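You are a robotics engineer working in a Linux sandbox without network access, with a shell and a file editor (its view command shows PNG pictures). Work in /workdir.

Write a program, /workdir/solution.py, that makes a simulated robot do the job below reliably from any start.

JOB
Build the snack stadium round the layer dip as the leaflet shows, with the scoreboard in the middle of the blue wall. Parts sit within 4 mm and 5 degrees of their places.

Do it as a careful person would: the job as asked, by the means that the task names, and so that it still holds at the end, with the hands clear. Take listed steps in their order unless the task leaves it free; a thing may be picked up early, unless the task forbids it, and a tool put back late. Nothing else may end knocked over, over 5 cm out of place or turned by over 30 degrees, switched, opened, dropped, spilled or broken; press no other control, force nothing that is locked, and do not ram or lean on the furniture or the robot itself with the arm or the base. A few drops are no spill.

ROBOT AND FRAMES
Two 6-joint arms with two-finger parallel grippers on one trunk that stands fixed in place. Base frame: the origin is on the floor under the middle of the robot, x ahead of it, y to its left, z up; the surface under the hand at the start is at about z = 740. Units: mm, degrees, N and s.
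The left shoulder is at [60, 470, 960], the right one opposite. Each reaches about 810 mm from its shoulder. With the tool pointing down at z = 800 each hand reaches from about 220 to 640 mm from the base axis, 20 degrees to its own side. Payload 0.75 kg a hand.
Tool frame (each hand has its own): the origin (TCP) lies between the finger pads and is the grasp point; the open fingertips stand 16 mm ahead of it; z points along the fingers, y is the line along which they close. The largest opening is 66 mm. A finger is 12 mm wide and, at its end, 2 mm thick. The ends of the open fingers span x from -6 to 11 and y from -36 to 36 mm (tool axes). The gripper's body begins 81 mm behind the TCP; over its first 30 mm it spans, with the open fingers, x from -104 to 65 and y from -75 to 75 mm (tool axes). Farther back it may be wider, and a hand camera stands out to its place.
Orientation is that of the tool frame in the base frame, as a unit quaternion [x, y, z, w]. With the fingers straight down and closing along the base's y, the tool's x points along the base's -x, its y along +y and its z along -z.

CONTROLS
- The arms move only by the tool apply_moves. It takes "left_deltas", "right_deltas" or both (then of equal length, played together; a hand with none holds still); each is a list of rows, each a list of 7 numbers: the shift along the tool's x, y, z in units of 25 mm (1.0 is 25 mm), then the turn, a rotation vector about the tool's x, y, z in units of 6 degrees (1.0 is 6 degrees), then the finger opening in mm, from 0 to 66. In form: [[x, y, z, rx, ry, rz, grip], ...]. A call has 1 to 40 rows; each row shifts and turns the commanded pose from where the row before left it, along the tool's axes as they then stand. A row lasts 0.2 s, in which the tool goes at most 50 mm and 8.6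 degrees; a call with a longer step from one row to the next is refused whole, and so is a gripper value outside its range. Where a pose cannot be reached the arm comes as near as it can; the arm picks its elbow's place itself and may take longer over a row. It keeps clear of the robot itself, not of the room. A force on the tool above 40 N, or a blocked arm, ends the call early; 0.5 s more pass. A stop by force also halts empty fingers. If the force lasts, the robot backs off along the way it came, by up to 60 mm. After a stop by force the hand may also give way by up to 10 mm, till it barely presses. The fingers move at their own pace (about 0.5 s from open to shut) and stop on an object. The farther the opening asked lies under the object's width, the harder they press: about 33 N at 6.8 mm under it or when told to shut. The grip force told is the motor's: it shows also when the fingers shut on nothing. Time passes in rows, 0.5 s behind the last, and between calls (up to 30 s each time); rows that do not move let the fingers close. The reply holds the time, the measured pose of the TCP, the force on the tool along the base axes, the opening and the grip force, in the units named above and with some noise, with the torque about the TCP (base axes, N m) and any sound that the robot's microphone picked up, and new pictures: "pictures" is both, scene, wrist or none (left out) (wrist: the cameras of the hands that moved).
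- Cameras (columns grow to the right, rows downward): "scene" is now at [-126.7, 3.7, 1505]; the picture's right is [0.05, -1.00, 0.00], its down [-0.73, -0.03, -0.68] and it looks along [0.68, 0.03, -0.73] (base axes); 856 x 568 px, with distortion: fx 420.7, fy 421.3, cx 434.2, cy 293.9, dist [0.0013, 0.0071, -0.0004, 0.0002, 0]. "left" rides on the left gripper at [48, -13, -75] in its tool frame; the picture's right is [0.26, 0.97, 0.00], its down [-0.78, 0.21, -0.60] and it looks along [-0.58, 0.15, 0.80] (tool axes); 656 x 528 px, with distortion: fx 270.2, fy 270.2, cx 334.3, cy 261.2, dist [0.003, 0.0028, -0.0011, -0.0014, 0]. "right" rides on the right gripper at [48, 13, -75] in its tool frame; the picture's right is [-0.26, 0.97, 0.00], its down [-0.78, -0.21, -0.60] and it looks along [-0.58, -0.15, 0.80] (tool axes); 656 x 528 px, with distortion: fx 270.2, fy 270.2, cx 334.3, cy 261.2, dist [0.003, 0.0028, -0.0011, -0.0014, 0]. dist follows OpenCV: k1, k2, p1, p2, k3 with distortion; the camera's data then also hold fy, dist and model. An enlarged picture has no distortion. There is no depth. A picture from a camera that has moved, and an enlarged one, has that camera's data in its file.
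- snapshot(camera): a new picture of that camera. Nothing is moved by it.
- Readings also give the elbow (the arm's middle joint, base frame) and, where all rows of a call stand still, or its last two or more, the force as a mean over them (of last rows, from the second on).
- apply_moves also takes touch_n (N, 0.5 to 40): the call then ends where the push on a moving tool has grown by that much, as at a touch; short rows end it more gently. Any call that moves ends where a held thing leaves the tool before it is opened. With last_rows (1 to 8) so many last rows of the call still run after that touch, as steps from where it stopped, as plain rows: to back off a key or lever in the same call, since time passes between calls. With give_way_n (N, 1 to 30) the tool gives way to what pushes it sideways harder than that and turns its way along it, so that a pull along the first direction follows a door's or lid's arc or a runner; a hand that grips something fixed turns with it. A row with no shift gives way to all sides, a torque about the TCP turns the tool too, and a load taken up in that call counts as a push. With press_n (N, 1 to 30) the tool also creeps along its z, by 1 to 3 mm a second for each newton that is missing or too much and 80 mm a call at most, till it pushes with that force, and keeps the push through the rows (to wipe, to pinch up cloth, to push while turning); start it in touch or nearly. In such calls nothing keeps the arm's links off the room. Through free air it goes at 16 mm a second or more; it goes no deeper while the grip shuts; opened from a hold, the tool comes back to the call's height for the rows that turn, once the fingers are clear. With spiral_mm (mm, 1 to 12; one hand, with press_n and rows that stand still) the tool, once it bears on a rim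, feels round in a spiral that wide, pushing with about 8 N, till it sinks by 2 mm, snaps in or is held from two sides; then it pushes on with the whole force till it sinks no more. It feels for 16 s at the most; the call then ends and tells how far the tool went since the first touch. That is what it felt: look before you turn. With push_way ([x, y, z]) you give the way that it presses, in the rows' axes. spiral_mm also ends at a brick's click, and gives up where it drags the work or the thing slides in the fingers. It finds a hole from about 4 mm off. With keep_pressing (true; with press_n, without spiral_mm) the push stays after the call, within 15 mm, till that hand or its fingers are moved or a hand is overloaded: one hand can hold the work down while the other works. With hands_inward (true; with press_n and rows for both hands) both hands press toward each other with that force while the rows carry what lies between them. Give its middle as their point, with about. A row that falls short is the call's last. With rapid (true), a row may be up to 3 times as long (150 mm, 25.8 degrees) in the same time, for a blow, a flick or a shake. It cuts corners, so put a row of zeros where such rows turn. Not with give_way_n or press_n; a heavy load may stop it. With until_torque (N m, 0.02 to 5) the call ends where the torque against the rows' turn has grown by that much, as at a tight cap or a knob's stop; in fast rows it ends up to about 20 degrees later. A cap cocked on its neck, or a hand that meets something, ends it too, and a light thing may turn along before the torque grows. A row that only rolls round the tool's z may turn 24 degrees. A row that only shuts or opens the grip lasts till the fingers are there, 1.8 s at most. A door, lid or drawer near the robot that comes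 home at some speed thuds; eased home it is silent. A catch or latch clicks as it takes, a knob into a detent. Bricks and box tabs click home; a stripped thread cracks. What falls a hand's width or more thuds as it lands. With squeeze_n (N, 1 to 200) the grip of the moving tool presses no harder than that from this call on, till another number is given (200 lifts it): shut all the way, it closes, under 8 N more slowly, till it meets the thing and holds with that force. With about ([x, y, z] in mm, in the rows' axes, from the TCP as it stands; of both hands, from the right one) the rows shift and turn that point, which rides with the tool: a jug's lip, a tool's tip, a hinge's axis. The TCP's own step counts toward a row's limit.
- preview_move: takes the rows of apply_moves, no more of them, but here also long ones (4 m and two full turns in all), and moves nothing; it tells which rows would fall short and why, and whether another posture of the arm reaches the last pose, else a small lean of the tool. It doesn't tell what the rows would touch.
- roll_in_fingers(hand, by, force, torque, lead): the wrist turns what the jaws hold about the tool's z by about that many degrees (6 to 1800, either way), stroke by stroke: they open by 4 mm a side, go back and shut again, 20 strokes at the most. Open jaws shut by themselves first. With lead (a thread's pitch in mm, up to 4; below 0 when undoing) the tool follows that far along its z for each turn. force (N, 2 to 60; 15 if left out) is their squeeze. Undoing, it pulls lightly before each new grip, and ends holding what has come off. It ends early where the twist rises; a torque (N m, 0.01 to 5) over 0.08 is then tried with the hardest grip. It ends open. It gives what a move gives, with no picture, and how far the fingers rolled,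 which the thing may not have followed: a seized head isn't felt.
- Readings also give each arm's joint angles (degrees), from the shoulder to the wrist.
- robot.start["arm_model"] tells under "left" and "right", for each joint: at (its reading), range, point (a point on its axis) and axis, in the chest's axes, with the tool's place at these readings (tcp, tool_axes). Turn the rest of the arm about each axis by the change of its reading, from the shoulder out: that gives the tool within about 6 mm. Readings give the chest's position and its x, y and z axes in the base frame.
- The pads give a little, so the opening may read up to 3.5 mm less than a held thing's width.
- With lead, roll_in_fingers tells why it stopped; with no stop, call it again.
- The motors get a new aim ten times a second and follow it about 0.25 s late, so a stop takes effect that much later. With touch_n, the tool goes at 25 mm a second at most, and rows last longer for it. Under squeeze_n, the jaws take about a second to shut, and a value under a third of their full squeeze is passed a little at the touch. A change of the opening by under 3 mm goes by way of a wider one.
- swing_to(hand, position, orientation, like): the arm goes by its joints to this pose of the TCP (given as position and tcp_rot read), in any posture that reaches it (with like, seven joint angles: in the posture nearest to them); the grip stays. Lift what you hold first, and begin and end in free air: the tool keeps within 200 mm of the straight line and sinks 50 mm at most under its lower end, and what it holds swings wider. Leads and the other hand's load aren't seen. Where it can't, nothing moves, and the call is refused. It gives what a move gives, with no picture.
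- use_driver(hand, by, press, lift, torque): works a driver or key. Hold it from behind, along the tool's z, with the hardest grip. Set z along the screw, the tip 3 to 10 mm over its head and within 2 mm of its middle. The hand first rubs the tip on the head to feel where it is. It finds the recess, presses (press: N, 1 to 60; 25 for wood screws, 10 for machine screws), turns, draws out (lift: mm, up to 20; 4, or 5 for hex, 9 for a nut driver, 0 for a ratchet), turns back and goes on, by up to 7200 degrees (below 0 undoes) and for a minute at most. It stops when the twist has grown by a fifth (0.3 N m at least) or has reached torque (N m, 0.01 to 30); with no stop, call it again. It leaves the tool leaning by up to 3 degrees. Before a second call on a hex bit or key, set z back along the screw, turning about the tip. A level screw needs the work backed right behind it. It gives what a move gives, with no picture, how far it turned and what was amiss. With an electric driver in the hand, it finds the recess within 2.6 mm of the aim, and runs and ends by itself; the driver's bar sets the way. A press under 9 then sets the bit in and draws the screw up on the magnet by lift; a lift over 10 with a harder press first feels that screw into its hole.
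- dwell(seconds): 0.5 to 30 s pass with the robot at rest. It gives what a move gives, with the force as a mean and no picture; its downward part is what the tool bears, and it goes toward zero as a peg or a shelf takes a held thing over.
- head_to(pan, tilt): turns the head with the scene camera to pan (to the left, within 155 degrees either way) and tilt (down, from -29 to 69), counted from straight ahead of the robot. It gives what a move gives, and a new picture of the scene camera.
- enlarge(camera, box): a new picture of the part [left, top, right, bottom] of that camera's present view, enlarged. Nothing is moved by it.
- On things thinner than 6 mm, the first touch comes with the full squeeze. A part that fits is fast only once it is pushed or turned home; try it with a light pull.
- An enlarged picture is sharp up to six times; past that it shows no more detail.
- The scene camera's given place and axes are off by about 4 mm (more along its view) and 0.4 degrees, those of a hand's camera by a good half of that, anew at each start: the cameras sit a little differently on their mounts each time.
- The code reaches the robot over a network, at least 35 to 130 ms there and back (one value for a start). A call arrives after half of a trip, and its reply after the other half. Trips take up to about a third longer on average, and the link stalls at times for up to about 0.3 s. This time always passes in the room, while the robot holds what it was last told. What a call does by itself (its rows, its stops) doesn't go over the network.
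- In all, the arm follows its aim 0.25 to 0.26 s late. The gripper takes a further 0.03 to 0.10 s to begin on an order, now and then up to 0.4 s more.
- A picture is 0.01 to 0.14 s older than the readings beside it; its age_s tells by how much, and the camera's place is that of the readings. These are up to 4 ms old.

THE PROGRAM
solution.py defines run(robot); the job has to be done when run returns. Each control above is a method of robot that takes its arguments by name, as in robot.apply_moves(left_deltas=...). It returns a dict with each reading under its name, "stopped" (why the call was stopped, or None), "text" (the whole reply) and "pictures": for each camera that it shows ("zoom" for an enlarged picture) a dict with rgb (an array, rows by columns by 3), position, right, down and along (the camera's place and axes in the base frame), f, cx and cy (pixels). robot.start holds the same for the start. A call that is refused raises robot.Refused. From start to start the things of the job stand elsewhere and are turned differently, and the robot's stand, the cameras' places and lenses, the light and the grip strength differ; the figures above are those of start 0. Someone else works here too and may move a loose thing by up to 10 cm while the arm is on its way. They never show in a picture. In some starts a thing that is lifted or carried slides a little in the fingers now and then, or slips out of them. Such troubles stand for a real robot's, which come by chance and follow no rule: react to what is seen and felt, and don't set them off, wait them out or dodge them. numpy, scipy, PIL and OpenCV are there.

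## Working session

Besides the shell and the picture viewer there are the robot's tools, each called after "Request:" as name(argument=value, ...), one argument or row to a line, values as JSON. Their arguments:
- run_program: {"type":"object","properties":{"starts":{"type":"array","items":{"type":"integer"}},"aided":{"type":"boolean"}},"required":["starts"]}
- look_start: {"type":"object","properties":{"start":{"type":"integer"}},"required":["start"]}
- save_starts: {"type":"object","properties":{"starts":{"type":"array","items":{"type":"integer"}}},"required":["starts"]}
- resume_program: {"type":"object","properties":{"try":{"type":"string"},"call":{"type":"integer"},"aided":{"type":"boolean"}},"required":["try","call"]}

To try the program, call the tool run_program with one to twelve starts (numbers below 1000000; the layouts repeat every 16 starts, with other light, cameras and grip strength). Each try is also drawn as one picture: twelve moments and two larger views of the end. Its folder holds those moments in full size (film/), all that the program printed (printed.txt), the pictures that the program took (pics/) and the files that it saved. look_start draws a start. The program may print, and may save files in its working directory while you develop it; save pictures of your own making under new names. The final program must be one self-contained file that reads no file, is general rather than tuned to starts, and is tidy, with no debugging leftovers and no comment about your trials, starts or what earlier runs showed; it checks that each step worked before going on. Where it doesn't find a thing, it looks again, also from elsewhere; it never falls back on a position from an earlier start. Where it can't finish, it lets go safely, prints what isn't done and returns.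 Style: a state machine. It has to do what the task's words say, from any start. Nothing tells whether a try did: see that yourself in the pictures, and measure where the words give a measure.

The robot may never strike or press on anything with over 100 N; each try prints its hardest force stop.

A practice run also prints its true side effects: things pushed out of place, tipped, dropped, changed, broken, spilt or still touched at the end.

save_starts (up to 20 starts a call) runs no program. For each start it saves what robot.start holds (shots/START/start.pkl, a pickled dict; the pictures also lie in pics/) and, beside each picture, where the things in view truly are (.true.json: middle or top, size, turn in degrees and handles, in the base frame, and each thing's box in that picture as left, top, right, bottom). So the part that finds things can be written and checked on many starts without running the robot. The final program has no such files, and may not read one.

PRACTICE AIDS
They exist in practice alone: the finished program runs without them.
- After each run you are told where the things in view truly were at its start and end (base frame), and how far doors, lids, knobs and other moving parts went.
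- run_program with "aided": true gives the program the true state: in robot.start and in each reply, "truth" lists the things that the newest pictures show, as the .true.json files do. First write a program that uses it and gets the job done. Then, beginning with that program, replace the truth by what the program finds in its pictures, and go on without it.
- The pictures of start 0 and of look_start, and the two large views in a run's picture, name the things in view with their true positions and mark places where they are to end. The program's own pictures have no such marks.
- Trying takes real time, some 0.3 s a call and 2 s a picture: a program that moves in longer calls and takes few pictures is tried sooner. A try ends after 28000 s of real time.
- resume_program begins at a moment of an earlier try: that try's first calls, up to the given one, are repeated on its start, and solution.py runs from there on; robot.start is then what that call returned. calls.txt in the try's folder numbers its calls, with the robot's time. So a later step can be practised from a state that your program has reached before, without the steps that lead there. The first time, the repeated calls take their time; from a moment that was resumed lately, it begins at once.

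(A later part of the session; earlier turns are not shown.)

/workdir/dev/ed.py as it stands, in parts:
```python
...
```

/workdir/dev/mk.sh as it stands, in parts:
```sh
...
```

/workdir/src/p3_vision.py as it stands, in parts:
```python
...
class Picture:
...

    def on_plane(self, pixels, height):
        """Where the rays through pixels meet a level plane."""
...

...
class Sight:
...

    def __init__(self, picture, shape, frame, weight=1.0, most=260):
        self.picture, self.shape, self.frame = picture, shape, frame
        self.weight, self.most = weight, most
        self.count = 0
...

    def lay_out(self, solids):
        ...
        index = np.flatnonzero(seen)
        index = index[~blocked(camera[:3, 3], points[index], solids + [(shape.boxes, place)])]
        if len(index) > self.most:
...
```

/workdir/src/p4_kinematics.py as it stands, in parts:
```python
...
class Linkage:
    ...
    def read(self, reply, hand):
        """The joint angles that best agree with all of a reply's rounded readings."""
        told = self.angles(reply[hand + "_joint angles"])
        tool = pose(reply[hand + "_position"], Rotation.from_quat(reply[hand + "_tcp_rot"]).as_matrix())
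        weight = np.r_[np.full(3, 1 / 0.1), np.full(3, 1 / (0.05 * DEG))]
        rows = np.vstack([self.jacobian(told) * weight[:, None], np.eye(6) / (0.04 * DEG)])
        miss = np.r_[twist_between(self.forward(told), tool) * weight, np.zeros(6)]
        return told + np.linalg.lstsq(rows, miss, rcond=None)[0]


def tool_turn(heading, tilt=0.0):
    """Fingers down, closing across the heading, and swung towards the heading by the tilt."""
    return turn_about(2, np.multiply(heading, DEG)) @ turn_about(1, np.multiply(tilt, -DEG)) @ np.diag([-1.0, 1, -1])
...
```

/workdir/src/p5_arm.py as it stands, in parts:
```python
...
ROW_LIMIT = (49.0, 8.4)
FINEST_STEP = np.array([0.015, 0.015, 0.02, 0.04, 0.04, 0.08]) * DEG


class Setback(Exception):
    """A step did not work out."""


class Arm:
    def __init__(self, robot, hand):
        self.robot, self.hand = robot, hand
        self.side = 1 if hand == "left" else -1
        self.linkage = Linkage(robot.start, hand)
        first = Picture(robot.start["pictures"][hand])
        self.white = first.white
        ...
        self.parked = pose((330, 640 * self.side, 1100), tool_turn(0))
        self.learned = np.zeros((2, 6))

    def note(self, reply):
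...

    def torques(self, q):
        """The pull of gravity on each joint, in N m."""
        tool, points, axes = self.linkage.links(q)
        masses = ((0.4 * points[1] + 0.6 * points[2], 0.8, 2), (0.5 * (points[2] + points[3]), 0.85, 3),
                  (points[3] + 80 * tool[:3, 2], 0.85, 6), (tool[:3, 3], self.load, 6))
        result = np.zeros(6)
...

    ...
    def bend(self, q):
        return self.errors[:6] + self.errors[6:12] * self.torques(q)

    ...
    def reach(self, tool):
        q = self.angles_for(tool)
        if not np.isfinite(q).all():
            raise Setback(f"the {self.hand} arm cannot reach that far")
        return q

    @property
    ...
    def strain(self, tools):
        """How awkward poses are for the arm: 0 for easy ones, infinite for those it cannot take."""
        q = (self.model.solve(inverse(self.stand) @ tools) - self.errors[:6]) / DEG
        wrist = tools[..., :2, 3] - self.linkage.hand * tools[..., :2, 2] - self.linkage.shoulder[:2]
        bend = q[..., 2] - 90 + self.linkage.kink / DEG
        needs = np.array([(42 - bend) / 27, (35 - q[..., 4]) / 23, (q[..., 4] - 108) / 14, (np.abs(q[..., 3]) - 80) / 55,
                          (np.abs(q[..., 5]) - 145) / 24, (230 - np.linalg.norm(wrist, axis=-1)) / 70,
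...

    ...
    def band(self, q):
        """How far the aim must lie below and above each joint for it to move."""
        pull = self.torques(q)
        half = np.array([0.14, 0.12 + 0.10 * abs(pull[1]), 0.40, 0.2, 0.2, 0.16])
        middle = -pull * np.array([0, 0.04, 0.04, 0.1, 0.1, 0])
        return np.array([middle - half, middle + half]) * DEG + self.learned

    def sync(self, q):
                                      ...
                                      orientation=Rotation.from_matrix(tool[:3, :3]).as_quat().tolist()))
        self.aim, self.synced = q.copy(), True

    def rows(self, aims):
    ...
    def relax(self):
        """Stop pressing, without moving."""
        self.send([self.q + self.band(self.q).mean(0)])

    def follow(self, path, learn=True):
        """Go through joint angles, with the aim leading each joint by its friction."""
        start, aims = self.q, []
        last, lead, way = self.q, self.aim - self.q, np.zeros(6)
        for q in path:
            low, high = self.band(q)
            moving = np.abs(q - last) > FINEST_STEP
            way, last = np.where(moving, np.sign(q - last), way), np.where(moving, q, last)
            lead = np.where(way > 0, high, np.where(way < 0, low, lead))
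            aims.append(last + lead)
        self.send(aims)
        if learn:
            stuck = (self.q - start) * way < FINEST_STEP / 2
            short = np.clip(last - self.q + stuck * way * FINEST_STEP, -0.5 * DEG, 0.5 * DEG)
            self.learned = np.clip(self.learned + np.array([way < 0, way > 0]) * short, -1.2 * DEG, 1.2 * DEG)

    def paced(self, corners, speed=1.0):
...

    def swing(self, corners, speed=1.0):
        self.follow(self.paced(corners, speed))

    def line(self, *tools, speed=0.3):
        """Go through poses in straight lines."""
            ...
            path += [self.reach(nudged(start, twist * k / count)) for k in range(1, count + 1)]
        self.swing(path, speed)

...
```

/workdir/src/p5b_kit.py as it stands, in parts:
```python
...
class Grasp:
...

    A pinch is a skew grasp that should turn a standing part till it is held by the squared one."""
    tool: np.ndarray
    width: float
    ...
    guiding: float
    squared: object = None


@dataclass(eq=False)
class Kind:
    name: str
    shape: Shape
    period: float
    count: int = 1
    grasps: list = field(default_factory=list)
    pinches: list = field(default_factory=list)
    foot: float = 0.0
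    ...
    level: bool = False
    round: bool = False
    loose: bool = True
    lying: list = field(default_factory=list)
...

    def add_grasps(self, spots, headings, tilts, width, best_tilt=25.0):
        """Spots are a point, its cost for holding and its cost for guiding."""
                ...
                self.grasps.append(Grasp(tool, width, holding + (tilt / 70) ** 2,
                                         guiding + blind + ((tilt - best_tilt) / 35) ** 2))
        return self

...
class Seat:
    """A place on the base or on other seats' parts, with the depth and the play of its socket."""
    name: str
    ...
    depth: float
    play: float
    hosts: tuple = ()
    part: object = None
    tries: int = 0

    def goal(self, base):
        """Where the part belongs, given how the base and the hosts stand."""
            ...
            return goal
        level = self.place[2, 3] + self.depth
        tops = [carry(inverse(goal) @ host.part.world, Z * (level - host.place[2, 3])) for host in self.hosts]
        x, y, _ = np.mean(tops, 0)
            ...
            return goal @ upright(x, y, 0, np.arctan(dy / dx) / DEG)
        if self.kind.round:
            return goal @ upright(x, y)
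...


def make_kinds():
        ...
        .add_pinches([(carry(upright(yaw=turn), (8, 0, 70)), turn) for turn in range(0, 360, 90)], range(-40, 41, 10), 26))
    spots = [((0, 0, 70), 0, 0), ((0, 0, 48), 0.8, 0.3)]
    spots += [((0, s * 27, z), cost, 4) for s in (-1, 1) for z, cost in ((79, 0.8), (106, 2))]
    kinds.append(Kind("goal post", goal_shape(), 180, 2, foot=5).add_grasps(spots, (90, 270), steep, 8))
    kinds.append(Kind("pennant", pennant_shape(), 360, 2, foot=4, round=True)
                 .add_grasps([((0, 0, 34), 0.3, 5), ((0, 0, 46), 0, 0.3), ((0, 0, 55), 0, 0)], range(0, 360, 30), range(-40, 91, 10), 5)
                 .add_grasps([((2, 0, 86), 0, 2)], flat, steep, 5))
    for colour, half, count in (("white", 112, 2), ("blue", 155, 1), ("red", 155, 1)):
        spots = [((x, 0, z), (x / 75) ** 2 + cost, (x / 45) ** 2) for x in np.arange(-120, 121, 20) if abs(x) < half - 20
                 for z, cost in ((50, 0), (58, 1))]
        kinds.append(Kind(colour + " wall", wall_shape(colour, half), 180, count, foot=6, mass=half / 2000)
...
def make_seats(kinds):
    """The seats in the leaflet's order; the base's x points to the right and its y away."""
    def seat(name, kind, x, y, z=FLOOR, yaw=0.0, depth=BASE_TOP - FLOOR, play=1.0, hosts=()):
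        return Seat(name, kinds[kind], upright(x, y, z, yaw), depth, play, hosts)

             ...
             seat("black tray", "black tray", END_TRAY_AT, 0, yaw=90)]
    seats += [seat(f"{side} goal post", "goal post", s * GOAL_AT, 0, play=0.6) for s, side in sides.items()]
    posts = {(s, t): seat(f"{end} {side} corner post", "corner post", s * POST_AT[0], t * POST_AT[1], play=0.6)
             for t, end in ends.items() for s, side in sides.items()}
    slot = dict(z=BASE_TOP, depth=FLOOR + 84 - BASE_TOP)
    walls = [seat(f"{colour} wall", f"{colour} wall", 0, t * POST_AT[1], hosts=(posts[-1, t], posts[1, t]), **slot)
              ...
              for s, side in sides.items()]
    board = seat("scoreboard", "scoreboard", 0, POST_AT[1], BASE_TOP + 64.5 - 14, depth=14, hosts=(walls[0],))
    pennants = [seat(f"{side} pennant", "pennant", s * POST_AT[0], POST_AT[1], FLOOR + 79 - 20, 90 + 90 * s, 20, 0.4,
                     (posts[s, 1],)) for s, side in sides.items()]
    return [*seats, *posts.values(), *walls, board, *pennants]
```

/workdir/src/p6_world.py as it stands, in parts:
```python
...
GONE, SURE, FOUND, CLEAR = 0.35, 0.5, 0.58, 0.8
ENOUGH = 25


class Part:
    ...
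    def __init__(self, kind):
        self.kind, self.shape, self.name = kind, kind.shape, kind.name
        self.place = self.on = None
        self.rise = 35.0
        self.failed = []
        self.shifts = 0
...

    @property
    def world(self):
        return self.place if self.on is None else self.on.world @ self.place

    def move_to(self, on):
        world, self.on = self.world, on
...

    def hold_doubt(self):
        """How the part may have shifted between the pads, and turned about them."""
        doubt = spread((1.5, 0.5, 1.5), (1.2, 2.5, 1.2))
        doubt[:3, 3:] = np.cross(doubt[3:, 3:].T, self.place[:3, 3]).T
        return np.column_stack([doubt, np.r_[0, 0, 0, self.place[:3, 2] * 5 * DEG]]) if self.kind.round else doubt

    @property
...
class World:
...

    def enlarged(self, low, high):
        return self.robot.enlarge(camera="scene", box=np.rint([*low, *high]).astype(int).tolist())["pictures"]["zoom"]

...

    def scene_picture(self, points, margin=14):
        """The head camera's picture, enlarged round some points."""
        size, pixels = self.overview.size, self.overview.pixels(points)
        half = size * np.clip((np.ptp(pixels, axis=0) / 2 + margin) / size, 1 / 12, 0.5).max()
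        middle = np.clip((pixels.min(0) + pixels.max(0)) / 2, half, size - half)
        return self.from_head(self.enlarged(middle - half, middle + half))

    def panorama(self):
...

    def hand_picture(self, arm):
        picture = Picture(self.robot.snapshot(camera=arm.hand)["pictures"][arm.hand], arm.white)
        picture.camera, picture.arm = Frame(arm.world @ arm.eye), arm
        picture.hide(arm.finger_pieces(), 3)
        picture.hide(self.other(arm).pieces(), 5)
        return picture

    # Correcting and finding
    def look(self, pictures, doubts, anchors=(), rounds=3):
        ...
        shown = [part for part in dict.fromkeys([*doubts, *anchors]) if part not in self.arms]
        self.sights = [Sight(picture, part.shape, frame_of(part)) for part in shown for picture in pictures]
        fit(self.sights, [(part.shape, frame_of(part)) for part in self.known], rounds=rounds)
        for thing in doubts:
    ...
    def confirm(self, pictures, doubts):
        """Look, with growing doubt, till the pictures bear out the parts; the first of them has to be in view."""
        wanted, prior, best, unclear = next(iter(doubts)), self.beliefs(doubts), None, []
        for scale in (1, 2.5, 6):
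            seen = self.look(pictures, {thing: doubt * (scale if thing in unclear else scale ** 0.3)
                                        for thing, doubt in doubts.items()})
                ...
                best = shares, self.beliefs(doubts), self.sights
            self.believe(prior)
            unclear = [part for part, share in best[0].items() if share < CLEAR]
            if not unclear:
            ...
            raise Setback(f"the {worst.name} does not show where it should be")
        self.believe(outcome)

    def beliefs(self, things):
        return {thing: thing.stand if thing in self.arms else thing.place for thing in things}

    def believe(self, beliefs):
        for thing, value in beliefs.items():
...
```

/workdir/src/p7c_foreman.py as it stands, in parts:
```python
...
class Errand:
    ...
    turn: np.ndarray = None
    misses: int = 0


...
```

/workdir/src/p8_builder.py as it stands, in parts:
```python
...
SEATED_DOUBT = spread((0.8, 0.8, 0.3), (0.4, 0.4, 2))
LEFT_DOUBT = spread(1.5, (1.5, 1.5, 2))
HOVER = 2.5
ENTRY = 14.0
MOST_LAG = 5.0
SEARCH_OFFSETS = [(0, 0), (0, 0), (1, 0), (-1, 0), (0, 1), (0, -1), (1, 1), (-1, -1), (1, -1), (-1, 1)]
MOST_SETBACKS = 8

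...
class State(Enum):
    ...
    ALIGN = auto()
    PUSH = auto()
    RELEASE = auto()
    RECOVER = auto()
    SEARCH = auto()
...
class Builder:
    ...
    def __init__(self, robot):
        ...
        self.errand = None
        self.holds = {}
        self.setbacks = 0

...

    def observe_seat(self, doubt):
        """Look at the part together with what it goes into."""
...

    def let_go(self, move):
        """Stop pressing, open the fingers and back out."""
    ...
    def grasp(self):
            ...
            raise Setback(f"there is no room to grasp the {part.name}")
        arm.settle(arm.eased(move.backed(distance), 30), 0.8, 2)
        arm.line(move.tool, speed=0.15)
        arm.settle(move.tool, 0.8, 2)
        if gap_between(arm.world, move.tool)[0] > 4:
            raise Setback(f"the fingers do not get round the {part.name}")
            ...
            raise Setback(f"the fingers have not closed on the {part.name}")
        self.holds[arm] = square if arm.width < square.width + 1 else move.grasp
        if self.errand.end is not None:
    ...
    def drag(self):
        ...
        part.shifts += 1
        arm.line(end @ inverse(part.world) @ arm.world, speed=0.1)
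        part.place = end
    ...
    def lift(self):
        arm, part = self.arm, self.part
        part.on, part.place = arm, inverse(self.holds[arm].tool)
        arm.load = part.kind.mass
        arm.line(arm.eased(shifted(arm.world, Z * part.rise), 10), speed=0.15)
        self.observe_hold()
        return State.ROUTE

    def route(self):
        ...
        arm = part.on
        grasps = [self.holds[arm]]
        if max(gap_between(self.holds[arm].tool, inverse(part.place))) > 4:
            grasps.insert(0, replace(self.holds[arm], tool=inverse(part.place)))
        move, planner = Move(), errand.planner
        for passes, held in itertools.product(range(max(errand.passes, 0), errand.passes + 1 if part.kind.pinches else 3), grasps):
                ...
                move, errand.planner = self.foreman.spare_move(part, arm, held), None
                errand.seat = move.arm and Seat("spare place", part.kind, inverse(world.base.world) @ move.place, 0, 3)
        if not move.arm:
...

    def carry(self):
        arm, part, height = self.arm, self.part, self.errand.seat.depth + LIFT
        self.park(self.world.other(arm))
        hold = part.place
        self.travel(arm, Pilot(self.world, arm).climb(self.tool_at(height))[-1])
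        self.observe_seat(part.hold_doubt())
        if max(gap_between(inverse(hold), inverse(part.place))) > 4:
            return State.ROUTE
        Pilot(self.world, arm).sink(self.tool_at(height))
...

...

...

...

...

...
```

```bash
cd /workdir/dev; export OMP_NUM_THREADS=1; cat ../runs/014_start9/pics/$(ls ../runs/014_start9/pics | grep left.json | sed -n 9p) | tr -d ' \n' | cut -c1-500; echo; sed -n 60,75p ../src/p4_kinematics.py
cat > edit.py <<'E'
from ed import sub
# kinematics
sub('p4_','''        told = self.angles(reply[hand + "_joint angles"])
        tool = pose(reply[hand + "_position"], Rotation.from_quat(reply[hand + "_tcp_rot"]).as_matrix())
        weight = np.r_[np.full(3, 1 / 0.1), np.full(3, 1 / (0.05 * DEG))]
        rows = np.vstack([self.jacobian(told) * weight[:, None], np.eye(6) / (0.04 * DEG)])
        miss = np.r_[twist_between(self.forward(told), tool) * weight, np.zeros(6)]
        return told + np.linalg.lstsq(rows, miss, rcond=None)[0]''','''        tool = pose(reply[hand + "_position"], Rotation.from_quat(reply[hand + "_tcp_rot"]).as_matrix())
        return self.refined(self.angles(reply[hand + "_joint angles"]), 0.04 * DEG, tool)

    def refined(self, q, doubt, tool):
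        """Angles near these that agree with a reading of the tool's pose."""
        weight = np.r_[np.full(3, 1 / 0.1), np.full(3, 1 / (0.05 * DEG))]
        rows = np.vstack([self.jacobian(q) * weight[:, None], np.eye(6) / doubt])
        miss = np.r_[twist_between(self.forward(q), tool) * weight, np.zeros(6)]
        return q + np.linalg.lstsq(rows, miss, rcond=None)[0]''')
# arm
sub('p5_','''FINEST_STEP = np.array([0.015, 0.015, 0.02, 0.04, 0.04, 0.08]) * DEG
''','''FINEST_STEP = np.array([0.015, 0.015, 0.02, 0.04, 0.04, 0.08]) * DEG

# For each joint: its friction, and its sag for each N m of the arm's own weight and of a load.
FRICTION = np.array([0.15, 0.21, 0.33, 0.15, 0.15, 0.17]) * DEG
OWN_SAG = np.array([0, 0.155, 0.09, 0.7, 0.8, 0]) * DEG
LOAD_SAG = np.array([0, 0.4, 0.4, 2.7, 3.0, 0]) * DEG

# A dying oscillation, its size for each joint, and how widely the joint's rest after it scatters.
SHAKE = (-1, -1, 0.7, 0.7, -0.4, 0.2, 0, 0)
SHAKE_SIZE = np.array([0.4, 0, 0.6, 0.9, 0.9, 0.9]) * DEG
SCATTER = np.array([0.10, 0, 0.20, 0.11, 0.11, 0.16]) * DEG
SHOULDER = 1
''')
sub('p5_','''        self.learned = np.zeros((2, 6))
''','''        self.learned, self.way = np.zeros((2, 6)), np.zeros(6)
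''')
sub('p5_','''    def torques(self, q):
        """The pull of gravity on each joint, in N m."""''','''    def note_camera(self, told):
        """The joints may have crept on since the last reading."""
        self.q = self.linkage.refined(self.q, 0.2 * DEG, told @ inverse(self.mount))

    def torques(self, q, load):
        """The pull of gravity on each joint, in N m."""''')
sub('p5_','(tool[:3, 3], self.load, 6))','(tool[:3, 3], load, 6))')
sub('p5_','self.errors[6:12] * self.torques(q)','self.errors[6:12] * self.torques(q, self.load)')
sub('p5_','''        q = self.angles_for(tool)
        if not np.isfinite(q).all():
            raise Setback(f"the {self.hand} arm cannot reach that far")
        return q
''','''        """The angles for a pose, drawn in a little if it lies just out of reach."""
        inward = unit(self.linkage.shoulder - carry(tool, -self.linkage.hand * Z))
        for distance in np.arange(0, 20, 0.5):
            q = self.angles_for(shifted(tool, inward * distance))
            if self.crook(q) > 8:
                return q
        raise Setback(f"the {self.hand} arm cannot reach that far")

    def crook(self, q):
        """How far the elbow is from straight, in degrees."""
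        return (q[..., 2] + self.linkage.kink) / DEG - 90
''')
sub('p5_','''        q = (self.model.solve(inverse(self.stand) @ tools) - self.errors[:6]) / DEG
''','''        q = self.model.solve(inverse(self.stand) @ tools) - self.errors[:6]
        crook, q = self.crook(q), q / DEG
''')
sub('p5_','''        bend = q[..., 2] - 90 + self.linkage.kink / DEG
        needs = np.array([(42 - bend) / 27,''','''        needs = np.array([(45 - crook) / 28,''')
sub('p5_','''        pull = self.torques(q)
        half = np.array([0.14, 0.12 + 0.10 * abs(pull[1]), 0.40, 0.2, 0.2, 0.16])
        middle = -pull * np.array([0, 0.04, 0.04, 0.1, 0.1, 0])
        return np.array([middle - half, middle + half]) * DEG + self.learned
''','''        own, pull = self.torques(q, 0), self.torques(q, self.load)
        half = FRICTION + 0.07 * DEG * np.abs(pull) * (np.arange(6) == SHOULDER)
        middle = -own * OWN_SAG - (pull - own) * LOAD_SAG
        return np.array([middle - half, middle + half]) + self.learned
''')
sub('p5_','''        self.aim, self.synced = q.copy(), True
''','''        self.aim, self.synced, self.way = q.copy(), True, np.zeros(6)
''')
sub('p5_','''        start, aims = self.q, []
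        last, lead, way = self.q, self.aim - self.q, np.zeros(6)
        for q in path:
            low, high = self.band(q)
            moving = np.abs(q - last) > FINEST_STEP
            way, last = np.where(moving, np.sign(q - last), way), np.where(moving, q, last)
            lead = np.where(way > 0, high, np.where(way < 0, low, lead))
            aims.append(last + lead)
        self.send(aims)
        if learn:
            stuck = (self.q - start) * way < FINEST_STEP / 2
            short = np.clip(last - self.q + stuck * way * FINEST_STEP, -0.5 * DEG, 0.5 * DEG)
            self.learned = np.clip(self.learned + np.array([way < 0, way > 0]) * short, -1.2 * DEG, 1.2 * DEG)
''','''        last, lead, run, aims = self.q, self.aim - self.q, np.zeros(6), []
        for q in path:
            low, high = self.band(q)
            step = (q - last) * (np.abs(q - last) > FINEST_STEP)
            last, run = last + step, np.where(run * step < 0, step, run + step)
            lead = np.where(run > 0, high, np.where(run < 0, low, lead))
            aims.append(last + lead)
        self.send(aims)
        self.way = np.where(run == 0, self.way, np.sign(run))
        if learn:
            short = np.clip(last - self.q, -0.7 * DEG, 0.7 * DEG) * (np.abs(run) > 0.5 * DEG)
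            self.learn(np.where([run < 0, run > 0], 0.6, 0.3) * short)

    def learn(self, change):
        self.learned = np.clip(self.learned + change, -1.2 * DEG, 1.2 * DEG)

    def shake(self, change):
        """Turn some joints by less than their friction allows, and leave none on the verge of slipping."""
        moved, target = change != 0, self.q + change
        rest = np.where(moved, target + self.band(target).mean(0), self.aim - 0.7 * FRICTION * self.way)
        self.send([rest + moved * SHAKE_SIZE * swing for swing in SHAKE])
        self.way = np.zeros(6)
        self.learn(0.5 * moved * (target - self.q))

    def nod(self, point, rise, learn=True):
        """Raise or lower a point in the hand by the shoulder alone, so that no other joint slips."""
        step = np.eye(6)[SHOULDER] * rise / self.linkage.jacobian(self.q, point)[2, SHOULDER]
        self.follow([self.q + step / 2, self.q + step], learn)
''')
# kit
sub('p5b','''    squared: object = None
''','''    squared: object = None
    spin: float = 0.0

    def allowed(self, place):
        """The nearest pose of the part in the hand that flat pads allow."""
        nominal, (x, _, z) = inverse(self.tool), carry(place, self.tool[:3, 3])
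        pitch = np.arctan2(place[0, 2], place[2, 2]) - np.arctan2(nominal[0, 2], nominal[2, 2])
        flat = pose((x, 0, z), rotation(Y * pitch)) @ nominal
        rod = pose(self.tool[:3, 3])
        return flat @ rod @ upright(yaw=yaw_of(inverse(flat) @ place) * bool(self.spin)) @ inverse(rod)
''')
sub('p5b','''    A pinch is a skew grasp that should turn a standing part till it is held by the squared one."""''','''    A pinch is a skew grasp that should turn a standing part till it is held by the squared one.
    A part that is held by a rod may spin about it by some degrees."""''')
sub('p5b','    round: bool = False\n','')
sub('p5b','width, best_tilt=25.0):','width, best_tilt=25.0, spin=0.0):')
sub('p5b','((tilt - best_tilt) / 35) ** 2))','((tilt - best_tilt) / 35) ** 2, spin=spin))')
sub('p5b','''    """A place on the base or on other seats' parts, with the depth and the play of its socket."""''','''    """A place on the base or on other seats' parts, with the depth of its socket and the play along x and y.

    The top of the socket may be a funnel that is wider than the rest."""''')
sub('p5b','''    play: float
    hosts: tuple = ()
''','''    play: tuple
    hosts: tuple = ()
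    funnel: float = 0.0
''')
sub('p5b','''    def goal(self, base):''','''    @property
    def rim(self):
        return self.depth - self.funnel

    def goal(self, base):''')
sub('p5b','        level = self.place[2, 3] + self.depth\n','        level = self.place[2, 3] + self.rim\n')
sub('p5b','if self.kind.round:','if self.funnel:')
sub('p5b','''    spots = [((0, 0, 70), 0, 0), ((0, 0, 48), 0.8, 0.3)]
    spots += [((0, s * 27, z), cost, 4) for s in (-1, 1) for z, cost in ((79, 0.8), (106, 2))]
    kinds.append(Kind("goal post", goal_shape(), 180, 2, foot=5).add_grasps(spots, (90, 270), steep, 8))
    kinds.append(Kind("pennant", pennant_shape(), 360, 2, foot=4, round=True)
                 .add_grasps([((0, 0, 34), 0.3, 5), ((0, 0, 46), 0, 0.3), ((0, 0, 55), 0, 0)], range(0, 360, 30), range(-40, 91, 10), 5)''','''    kinds.append(Kind("goal post", goal_shape(), 180, 2, foot=5)
                 .add_grasps([((0, 0, 70), 0, 0), ((0, 0, 48), 0.8, 0.3)], (90, 270), steep, 8, spin=3)
                 .add_grasps([((0, s * 25, 79), 0.8, 2) for s in (-1, 1)], (90, 270), steep, 6)
                 .add_grasps([((0, s * 28.2, 104), 2, np.inf) for s in (-1, 1)], (90, 270), steep, 6, spin=5))
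    kinds.append(Kind("pennant", pennant_shape(), 360, 2, foot=4)
                 .add_grasps([((0, 0, 34), 0.3, 5), ((0, 0, 46), 0, 0.3), ((0, 0, 55), 0, 0)],
                             range(0, 360, 30), range(-40, 91, 10), 5, spin=5)''')
sub('p5b','[((2, 0, 86), 0, 2)], flat, steep, 5))','[((0, 0, 86), 0, 2)], flat, steep, 5, spin=3))')
sub('p5b','''depth=BASE_TOP - FLOOR, play=1.0, hosts=()):
        return Seat(name, kinds[kind], upright(x, y, z, yaw), depth, play, hosts)''','''depth=BASE_TOP - FLOOR, play=(1.3, 1.3), hosts=(), funnel=0.0):
        return Seat(name, kinds[kind], upright(x, y, z, yaw), depth, play, hosts, funnel)''')
sub('p5b','s * GOAL_AT, 0, play=0.6)','s * GOAL_AT, 0, play=(0.7, 0.7))')
sub('p5b','t * POST_AT[1], play=0.6)','t * POST_AT[1], play=(0.7, 0.7))')
sub('p5b','depth=FLOOR + 84 - BASE_TOP)','depth=FLOOR + 84 - BASE_TOP, play=(0.9, 1.8), funnel=5.0)')
sub('p5b','depth=14, hosts=(walls[0],))','depth=14, play=(3.0, 1.0), hosts=(walls[0],))')
sub('p5b','''90 + 90 * s, 20, 0.4,
                     (posts[s, 1],))''','''90 + 90 * s, 25, (0.5, 0.5),
                     (posts[s, 1],), 5.0)''')
# vision
sub('p3_','''    def __init__(self, picture, shape, frame, weight=1.0, most=260):
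        self.picture, self.shape, self.frame = picture, shape, frame
''','''    def __init__(self, picture, shape, frame, covers=(), weight=1.0, most=260):
        self.picture, self.shape, self.frame, self.covers = picture, shape, frame, covers
''')
sub('p3_','solids + [(shape.boxes, place)])]','[*solids, *self.covers, (shape.boxes, place)])]')
# world
sub('p6','''        self.place = self.on = None
        self.rise = 35.0''','''        self.place = self.on = None
        self.grasp = self.anchor = None
        self.rise = 35.0''')
sub('p6','''    def hold_doubt(self):
        """How the part may have shifted between the pads, and turned about them."""
        doubt = spread((1.5, 0.5, 1.5), (1.2, 2.5, 1.2))
        doubt[:3, 3:] = np.cross(doubt[3:, 3:].T, self.place[:3, 3]).T
        return np.column_stack([doubt, np.r_[0, 0, 0, self.place[:3, 2] * 5 * DEG]]) if self.kind.round else doubt
''','''    def take(self, arm, grasp, place):
        """Note a new hold; looks start from its anchor, so that their errors do not add up."""
        self.on, self.grasp = arm, grasp
        self.place = self.anchor = grasp.allowed(place)

    def hold_doubt(self):
        """How the part may have shifted between the pads, and turned about them."""
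        doubt = spread((1.2, 0.4, 1.2), (1.0, 2.2, 1.0))
        if self.grasp.spin:
            doubt = np.column_stack([doubt, np.r_[0, 0, 0, self.place[:3, 2] * self.grasp.spin * DEG]])
        doubt[:3] += np.cross(doubt[3:].T, self.place[:3, 3]).T
        return doubt
''')
sub('p6','''    def enlarged(self, low, high):
        return self.robot.enlarge(camera="scene", box''','''    def enlarged(self, low, high, camera="scene"):
        return self.robot.enlarge(camera=camera, box''')
sub('p6','''    def scene_picture(self, points, margin=14):
        """The head camera's picture, enlarged round some points."""
        size, pixels = self.overview.size, self.overview.pixels(points)
        half = size * np.clip((np.ptp(pixels, axis=0) / 2 + margin) / size, 1 / 12, 0.5).max()
        middle = np.clip((pixels.min(0) + pixels.max(0)) / 2, half, size - half)
        return self.from_head(self.enlarged(middle - half, middle + half))
''','''    def scene_picture(self, points):
        """The head camera's picture, enlarged round some points."""
        return self.from_head(self.enlarged(*self.overview.box_round(points, 6)))
''')
sub('p3_','''    def on_plane(self, pixels, height):''','''    def box_round(self, points, zoom, margin=14):
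        """The corners of a box of the picture's shape that shows some points, enlarged that much at most."""
        pixels = self.pixels(points)
        half = self.size * np.clip((np.ptp(pixels, axis=0) / 2 + margin) / self.size, 0.5 / zoom, 0.5).max()
        middle = np.clip((pixels.min(0) + pixels.max(0)) / 2, half, self.size - half)
        return middle - half, middle + half

    def on_plane(self, pixels, height):''')
sub('p6','''    def hand_picture(self, arm):
        picture = Picture(self.robot.snapshot(camera=arm.hand)["pictures"][arm.hand], arm.white)
        picture.camera, picture.arm = Frame(arm.world @ arm.eye), arm
        picture.hide(arm.finger_pieces(), 3)
        picture.hide(self.other(arm).pieces(), 5)
        return picture
''','''    def from_hand(self, arm, data):
        picture = Picture(data, arm.white)
        arm.note_camera(picture.told)
        picture.camera, picture.arm = Frame(arm.world @ arm.eye), arm
        picture.hide(arm.finger_pieces(), picture.focal[0] / 90)
        picture.hide(self.other(arm).pieces(), picture.focal[0] / 50)
        return picture

    def hand_picture(self, arm):
        return self.from_hand(arm, self.robot.snapshot(camera=arm.hand)["pictures"][arm.hand])

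    def close_up(self, picture, points):
        """A hand's picture again, enlarged round some points."""
        return self.from_hand(picture.arm, self.enlarged(*picture.box_round(points, 2.5), picture.arm.hand))
''')
sub('p6','''        self.sights = [Sight(picture, part.shape, frame_of(part)) for part in shown for picture in pictures]
''','''        filled = [(seat.part.shape.solid + BRINK_COVER, seat.part.world) for seat in self.seats if seat.part]
        self.sights = [Sight(picture, part.shape, frame_of(part), filled if part is self.base else ())
                       for part in shown for picture in pictures]
''')
sub('p6','ENOUGH = 25\n','ENOUGH = 25\nBRINK_COVER = np.array([(-2.5, -2.5, 0), (2.5, 2.5, 0)])\n')
sub('p6','''        wanted, prior, best, unclear = next(iter(doubts)), self.beliefs(doubts), None, []
        for scale in (1, 2.5, 6):
''','''        wanted, last, best, unclear = next(iter(doubts)), self.beliefs(doubts), None, []
        held = [part for part in self.parts if part in doubts and part.on in self.arms]
        for scale in (1, 2.5, 6):
            self.believe({part: part.anchor for part in held})
''')
sub('p6','''            self.believe(prior)
            unclear = [part for part, share in best[0].items() if share < CLEAR]''','''            self.believe(last)
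            unclear = [part for part, share in best[0].items() if share < (CLEAR if part.kind.loose else FOUND)]''')
sub('p6','''        self.believe(outcome)

''','''        self.believe(outcome)
        for part in held:
            if max(gap_between(inverse(part.anchor), inverse(part.grasp.allowed(part.place)))) > 2.5:
                part.anchor = part.grasp.allowed(part.place)

''')
sub('p7c','''    misses: int = 0
''','''    misses: int = 0
''')
E
python3 edit.py
```

```text
{"position":[357.3,77.7,923.4],"right":[0.401,-0.9157,-0.0261],"down":[-0.7442,-0.3423,0.5735],"along":[-0.5341,-0.2107,-0.8187],"f":270.2,"cx":334.3,"cy":261.2,"fy":270.2,"dist":[0.003,0.0028,-0.0011,-0.0014,0],"model":"radial","age_s":0.11}

    def solve(self, tool):
        """Joint angles for a pose or an array of poses; NaN where the arm is too short."""
        reach = tool[..., :3, 3] - self.hand * tool[..., :3, 2] - self.shoulder
        out, up = np.hypot(reach[..., 0], reach[..., 1]), reach[..., 2]
        span = np.hypot(out, up)
        cosine = (self.upper ** 2 + span ** 2 - self.fore ** 2) / (2 * self.upper * span)
        rise = np.arctan2(up, out) + np.arccos(np.where(np.abs(cosine) < 1, cosine, np.nan))
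        dip = np.arctan2(self.upper * np.sin(rise) - up, out - self.upper * np.cos(rise))
        waist = np.arctan2(reach[..., 1], reach[..., 0])
        fore = turn_about(2, waist) @ turn_about(1, dip)
        rest = np.swapaxes(fore, -1, -2) @ tool[..., :3, :3] @ TOOL_AXES.T
        return np.stack([waist, self.kink - rise, dip + np.pi / 2 - self.kink + rise,
                         np.arctan2(rest[..., 1, 0], -rest[..., 2, 0]),
                         np.arccos(np.clip(rest[..., 0, 0], -1, 1)),
                         np.arctan2(rest[..., 0, 1], rest[..., 0, 2])], -1)
```

```bash
cd /workdir/dev; export OMP_NUM_THREADS=1
cat > ../src/p7d_aiming.py <<'E'
# ---------------------------------------------------------------------------
# Aiming a held part at its socket
# ---------------------------------------------------------------------------

TRIMMING_JOINTS = [list(joints) for count in (1, 2, 3) for joints in itertools.combinations((0, 2, 3, 4, 5), count)]
DICE = np.random.default_rng(0).normal(size=(300, 6))


class Aiming:
    """Where a part's foot would cross the rim if the shoulder alone let it down, in parts of the socket's play."""

    def __init__(self, part, seat, aim):
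        arm, foot, small = part.on, part.foot, 1e-3

        def placed(q):
            return inverse(aim) @ arm.pose_at(q) @ part.place

        q, nod = arm.q, np.eye(6)[SHOULDER] * small
        q = q + nod * (seat.rim - placed(q)[2, 3]) / (placed(q + nod) - placed(q))[2, 3]
        offsets = carry(placed(q), foot) - foot
        slopes = np.array([carry(placed(q + step), foot) - foot - offsets for step in np.eye(6) * small]) / small
        arc = slopes[SHOULDER] / slopes[SHOULDER, :, 2:]
        crossing = (offsets - arc * (offsets[:, 2:] - seat.rim))[:, :2]
        self.misses = (crossing / seat.play).ravel()
        self.slopes = ((slopes - arc * slopes[..., 2:])[..., :2] / seat.play).reshape(6, -1)
        self.miss = np.abs(self.misses).max()
        self.far = np.abs(crossing).max() > 3.5 or lean_of(placed(q)) > 1.3

    def correction(self):
        """The change of a few joints that is most likely to line the part up, given how they scatter."""
        options = []
        for joints in TRIMMING_JOINTS:
            slopes, change = self.slopes[joints], np.zeros(6)
            change[joints] = np.linalg.solve(slopes @ slopes.T + np.eye(len(joints)) * (0.5 / DEG) ** 2, -slopes @ self.misses)
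            outcomes = self.misses + (change + DICE * SCATTER)[:, joints] @ slopes
            options.append((np.mean(1 / (1 + (np.abs(outcomes).max(1) / 0.4) ** 6)), change))
        return max(options, key=lambda option: option[0])[1]


E
cat > edit.py <<'E'
from ed import sub
import re
sub('p6','''    @property
    def middle(self):
        return carry(self.world, self.shape.bounds.mean(0))
''','''    @property
    def foot(self):
        """The lowest corners, in the part's own frame."""
        return corners_of(self.shape.solid[0])[::2] if self.kind.name != "dip dish" else corners_of(self.shape.bounds)[::2]
''')
sub('p5_','''        self.send([self.q + self.band(self.q).mean(0)])''','''        band = self.band(self.q)
        self.send([self.q + np.clip(self.aim - self.q, *(band + band.mean(0)) / 2)])
        self.way = np.zeros(6)''')
sub('p5_','''    def swing(self, corners, speed=1.0):
        self.follow(self.paced(corners, speed))

    def line(self, *tools, speed=0.3):''','''    def swing(self, corners, speed=1.0, learn=True):
        self.follow(self.paced(corners, speed), learn)

    def line(self, *tools, speed=0.3, learn=True):''')
sub('p5_','self.swing(path, speed)','self.swing(path, speed, learn)')
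sub('p5_','''    def nod(self, point, rise, learn=True):
        """Raise or lower a point in the hand by the shoulder alone, so that no other joint slips."""
        step = np.eye(6)[SHOULDER] * rise / self.linkage.jacobian(self.q, point)[2, SHOULDER]
        self.follow([self.q + step / 2, self.q + step], learn)
''','''    def nodded(self, q, point, rise):
        """The angles after the shoulder alone has raised a point in the hand."""
        return q + np.eye(6)[SHOULDER] * rise / self.linkage.jacobian(q, point)[2, SHOULDER]

    def nod(self, point, rise, learn=True):
        self.follow([self.nodded(self.q, point, rise * share) for share in (0.5, 1)], learn)
''')
sub('p7c','''    misses: int = 0
''','''    held: Grasp = None
    misses: int = 0
''')
s=open('/workdir/src/p8_builder.py').read()
a=s.index('    def carry(self):');b=s.index('    # When things go wrong, and at the end')
s=s[:a]+'''    def carry(self):
        arm, part, height = self.arm, self.part, self.errand.seat.depth + LIFT
        self.park(self.world.other(arm))
        hold = part.place
        self.travel(arm, Pilot(self.world, arm).climb(self.tool_at(height))[-1])
        self.observe_seat()
        if max(gap_between(inverse(hold), inverse(part.place))) > 4:
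            return State.ROUTE
        Pilot(self.world, arm).sink(self.tool_at(height))
        self.observe_seat(close=True)
        return State.ALIGN if self.errand.seat.depth else State.SET_DOWN

    def align(self):
        """Hover just over the socket, till a look shows the part lined up with it."""
        for _ in range(3):
            self.hover()
            self.observe_seat(close=True)
            if self.aiming.miss < 0.6:
                return State.PECK
        self.hover()
        return State.PECK

    def hover(self):
        arm, seat = self.arm, self.errand.seat
        for count in range(MOST_SHAKES):
            aiming, low = self.aiming, self.heights.min()
            if aiming.far and count % 6 < 2:
                over = arm.nodded(arm.reach(self.tool_at(seat.rim)), self.goal[:3, 3], seat.funnel + HOVER)
                arm.swing([over], 0.1)
            elif abs(low - seat.depth - HOVER - 1) > 4.5:
                arm.nod(self.goal[:3, 3], seat.depth + HOVER - low)
            elif aiming.miss > 0.4 + 0.02 * count:
                arm.shake(aiming.correction())
            else:
                return

    def peck(self):
        """Dip the foot into the socket, and see whether it has gone in or stands on the rim."""
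        arm, rim = self.arm, self.errand.seat.rim
        for dip in DIPS:
            arm.nod(self.goal[:3, 3], rim - dip - self.heights.max(), learn=False)
            lag = self.heights.max() - rim + dip
            self.observe_seat(close=True)
            if self.heights.max() < rim - 2:
                return State.PUSH
            if lag > 3.5:
                break
        return State.BACK_OFF

    def push(self):
        arm, rim = self.arm, self.errand.seat.rim
        for beyond in (2, 6):
            height = self.heights.mean()
            for height in np.linspace(height, -beyond, int(height / 16) + 2)[1:]:
                arm.line(self.tool_at(height), speed=0.15, learn=False)
                if self.heights.mean() > height + MOST_LAG:
                    break
            self.observe_seat(close=True)
            if self.heights.max() < min(rim - 6, 8):
                return State.RELEASE
        return State.BACK_OFF

    def back_off(self):
        arm, errand = self.arm, self.errand
        if self.heights.min() < errand.seat.rim - 8:
            arm.line(shifted(arm.world, Z * (errand.seat.rim - self.heights.min())), speed=0.15, learn=False)
        arm.nod(self.goal[:3, 3], errand.seat.depth + HOVER - self.heights.min())
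        errand.misses = (errand.misses + 1) % len(SEARCH_OFFSETS)
        if not errand.misses:
            raise Setback(f"the {self.part.name} does not go into its place")
        self.observe_seat(close=True)
        return State.ALIGN

    def release(self):
        world, part, seat = self.world, self.part, self.errand.seat
        part.on, part.place = world.base, inverse(world.base.world) @ self.goal
        part.rise = seat.depth + LIFT
        self.let_go(self.move)
        self.observe_seat()
        if not world.sits(part, seat):
            raise Setback(f"the {part.name} does not sit in its place")
        seat.part, self.setbacks = part, 0
        print(f"{seat.name}: placed")
        return State.CHOOSE

    def set_down(self):
        """Stand the part on a spare place of the table."""
        arm, part = self.arm, self.part
        arm.settle(self.tool_at(LIFT / 2), 1.5, 1)
        for beyond in (2, 5):
            if self.heights.min() > 0.7:
                arm.line(self.tool_at(-beyond), speed=0.1, learn=False)
        part.on, part.place = None, upright(*part.world[:2, 3], TABLE, yaw_of(part.world))
        part.shifts += 1
        part.rise = FREE_RISE
        self.let_go(self.move)
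        self.observe([arm], {part: STANDING_DOUBT}, part.corners)
        return State.CHOOSE

'''+s[b:]
a=s.index('    def observe_seat(self, doubt):');b=s.index('    def let_go(self, move):')
s=s[:a]+'''    def observe_seat(self, close=False):
        """Look at the part together with what it goes into; closely, if its foot is small."""
        world, part, seat = self.world, self.part, self.errand.seat
        doubts = {part: part.hold_doubt() if part.on is self.arm else LEFT_DOUBT}
        if seat.depth:
            doubts.update({world.base: BASE_DOUBT, **{host.part: SEATED_DOUBT for host in seat.hosts}})
        pictures = [world.hand_picture(self.arm),
                    world.scene_picture(np.vstack([part.corners, carry(self.goal, part.shape.corners)]))]
        if close and seat.depth and np.abs(part.foot).max() < 20:
            mouth = corners_of(box(20, 20, (seat.rim - 10, seat.rim + 30)))
            pictures.append(world.close_up(pictures[0], carry(self.goal, mouth)))
        world.confirm(pictures, {**doubts, self.arm: HAND_DOUBT})

    @property
    def goal(self):
        return self.errand.seat.goal(self.world.base) @ self.errand.turn

    @property
    def aim(self):
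        """The goal, moved a little to each side in turn when the part keeps missing its socket."""
        return self.goal @ upright(*np.multiply(SEARCH_OFFSETS[self.errand.misses], self.errand.seat.play))

    @property
    def aiming(self):
        return Aiming(self.part, self.errand.seat, self.aim)

    @property
    def heights(self):
        """How high the corners of the part's foot are over their places."""
        return carry(inverse(self.goal) @ self.part.world, self.part.foot)[:, 2]

    def tool_at(self, height):
        return shifted(self.aim, Z * height) @ inverse(self.part.place)

'''+s[b:]
open('/workdir/src/p8_builder.py','w').write(s)
sub('p8','''HOVER = 2.5
ENTRY = 14.0
MOST_LAG = 5.0
SEARCH_OFFSETS = [(0, 0), (0, 0), (1, 0), (-1, 0), (0, 1), (0, -1), (1, 1), (-1, -1), (1, -1), (-1, 1)]
''','''HOVER = 7.0
DIPS = (6.0, 9.0)
MOST_LAG = 6.0
MOST_SHAKES = 18
SEARCH_OFFSETS = 1.2 * np.array([(0, 0), (0, 0), (0, 0), (1, 0), (-1, 0), (0, 1), (0, -1), (0, 0),
                                 (1, 1), (-1, -1), (1, -1), (-1, 1)])
''')
sub('p8','LEFT_DOUBT = spread(1.5, (1.5, 1.5, 2))','LEFT_DOUBT = spread((1.2, 1.2, 2), (1.5, 1.5, 2))')
sub('p8','''    PUSH = auto()
    RELEASE = auto()
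''','''    PECK = auto()
    PUSH = auto()
    BACK_OFF = auto()
    RELEASE = auto()
    SET_DOWN = auto()
''')
sub('p6','self.rise = 35.0','self.rise = FREE_RISE')
sub('p6','ENOUGH = 25\n','ENOUGH = 25\nFREE_RISE = 35.0\n')
sub('p8','        self.holds = {}\n','')
sub('p8','''        arm.settle(arm.eased(move.backed(distance), 30), 0.8, 2)
        arm.line(move.tool, speed=0.15)
        arm.settle(move.tool, 0.8, 2)
''','''        arm.settle(arm.eased(move.backed(distance), 30), 1.5, 2)
        arm.line(move.tool, speed=0.15)
        arm.settle(move.tool, 1.5, 2)
''')
sub('p8','self.holds[arm] = square if','self.errand.held = square if')
sub('p8','''        part.on, part.place = arm, inverse(self.holds[arm].tool)
        arm.load = part.kind.mass
        arm.line(arm.eased(shifted(arm.world, Z * part.rise), 10), speed=0.15)
''','''        held = self.errand.held
        part.take(arm, held, inverse(arm.world) @ part.world if held is self.move.grasp else inverse(held.tool))
        arm.load = part.kind.mass
        arm.line(arm.eased(shifted(arm.world, Z * part.rise), 10), speed=0.15)
''')
sub('p8','''        grasps = [self.holds[arm]]
        if max(gap_between(self.holds[arm].tool, inverse(part.place))) > 4:
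            grasps.insert(0, replace(self.holds[arm], tool=inverse(part.place)))
''','''        grasps = [part.grasp]
        if max(gap_between(part.grasp.tool, inverse(part.place))) > 4:
            grasps.insert(0, replace(part.grasp, tool=inverse(part.place)))
''')
sub('p8','move.place, 0, 3)','move.place, 0, (0, 0))')
sub('p8','''        part.on, part.place = arm, inverse(self.holds[arm].tool)
        opening = min(self.holds[giver].width + 2 * PLAYS[0], WIDEST)
''','''        opening = min(part.grasp.width + 2 * PLAYS[0], WIDEST)
        part.take(arm, self.errand.held, inverse(arm.world) @ part.world)
''')
sub('p8','''        try:
            self.observe_hold()
''','''        arm = self.part.on
        if "left the tool" in (arm.reply["stopped"] or "") or arm.width < self.part.grasp.width - 7:
            return False
        try:
            self.observe_hold()
''')
sub('p8','''        arm.line(end @ inverse(part.world) @ arm.world, speed=0.1)''','''        arm.line(end @ inverse(part.world) @ arm.world, speed=0.1, learn=False)''')
E
python3 edit.py; grep -n "\.middle\|\.round\b\|misfit" ../src/*.py | grep -v "self.middle\b.*Solids" | cut -c1-150; python3 - <<'E'
import subprocess;subprocess.run(['./mk.sh'])
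from d1 import *
for k in make_kinds().values(): print(k.name,k.shape.solid[0].tolist(),len(k.grasps))
E
```

```text
../src/p4b_gripper.py:57:        self.middle = np.einsum("ki,kij->kj", middle, self.axes)
../src/p4b_gripper.py:65:        offsets = (middles @ self.into).reshape(*middles.shape[:2], *self.middle.shape) - self.middle
base [[-185.0, -142.0, 0.0], [185.0, 142.0, 9.0]] 60
leaflet [[-214.0, 0.0, 0.0], [214.0, 220.0, 43.0]] 0
holder [[-135.0, -16.0, 0.0], [135.0, -7.0, 24.0]] 92
dip dish [[-75.0, -45.0, 0.0], [75.0, 45.0, 34.0]] 44
red tray [[-95.0, -23.0, 0.0], [95.0, 23.0, 40.4]] 516
blue tray [[-95.0, -23.0, 0.0], [95.0, 23.0, 40.4]] 516
black tray [[-50.0, -23.0, 0.0], [50.0, 23.0, 40.4]] 322
white tray [[-50.0, -23.0, 0.0], [50.0, 23.0, 40.4]] 322
corner post [[-13.0, -13.0, 0.0], [13.0, 13.0, 84.0]] 240
goal post [[-6.0, -6.0, 0.0], [6.0, 6.0, 28.0]] 142
pennant [[-2.5, -2.5, 0.0], [2.5, 2.5, 95.0]] 140
white wall [[-112.0, -3.0, 0.0], [112.0, 3.0, 64.5]] 320
blue wall [[-155.0, -3.0, 0.0], [155.0, 3.0, 64.5]] 434
red wall [[-155.0, -3.0, 0.0], [155.0, 3.0, 64.5]] 434
scoreboard [[-42.0, -9.0, 14.0], [42.0, 9.0, 51.0]] 640
```

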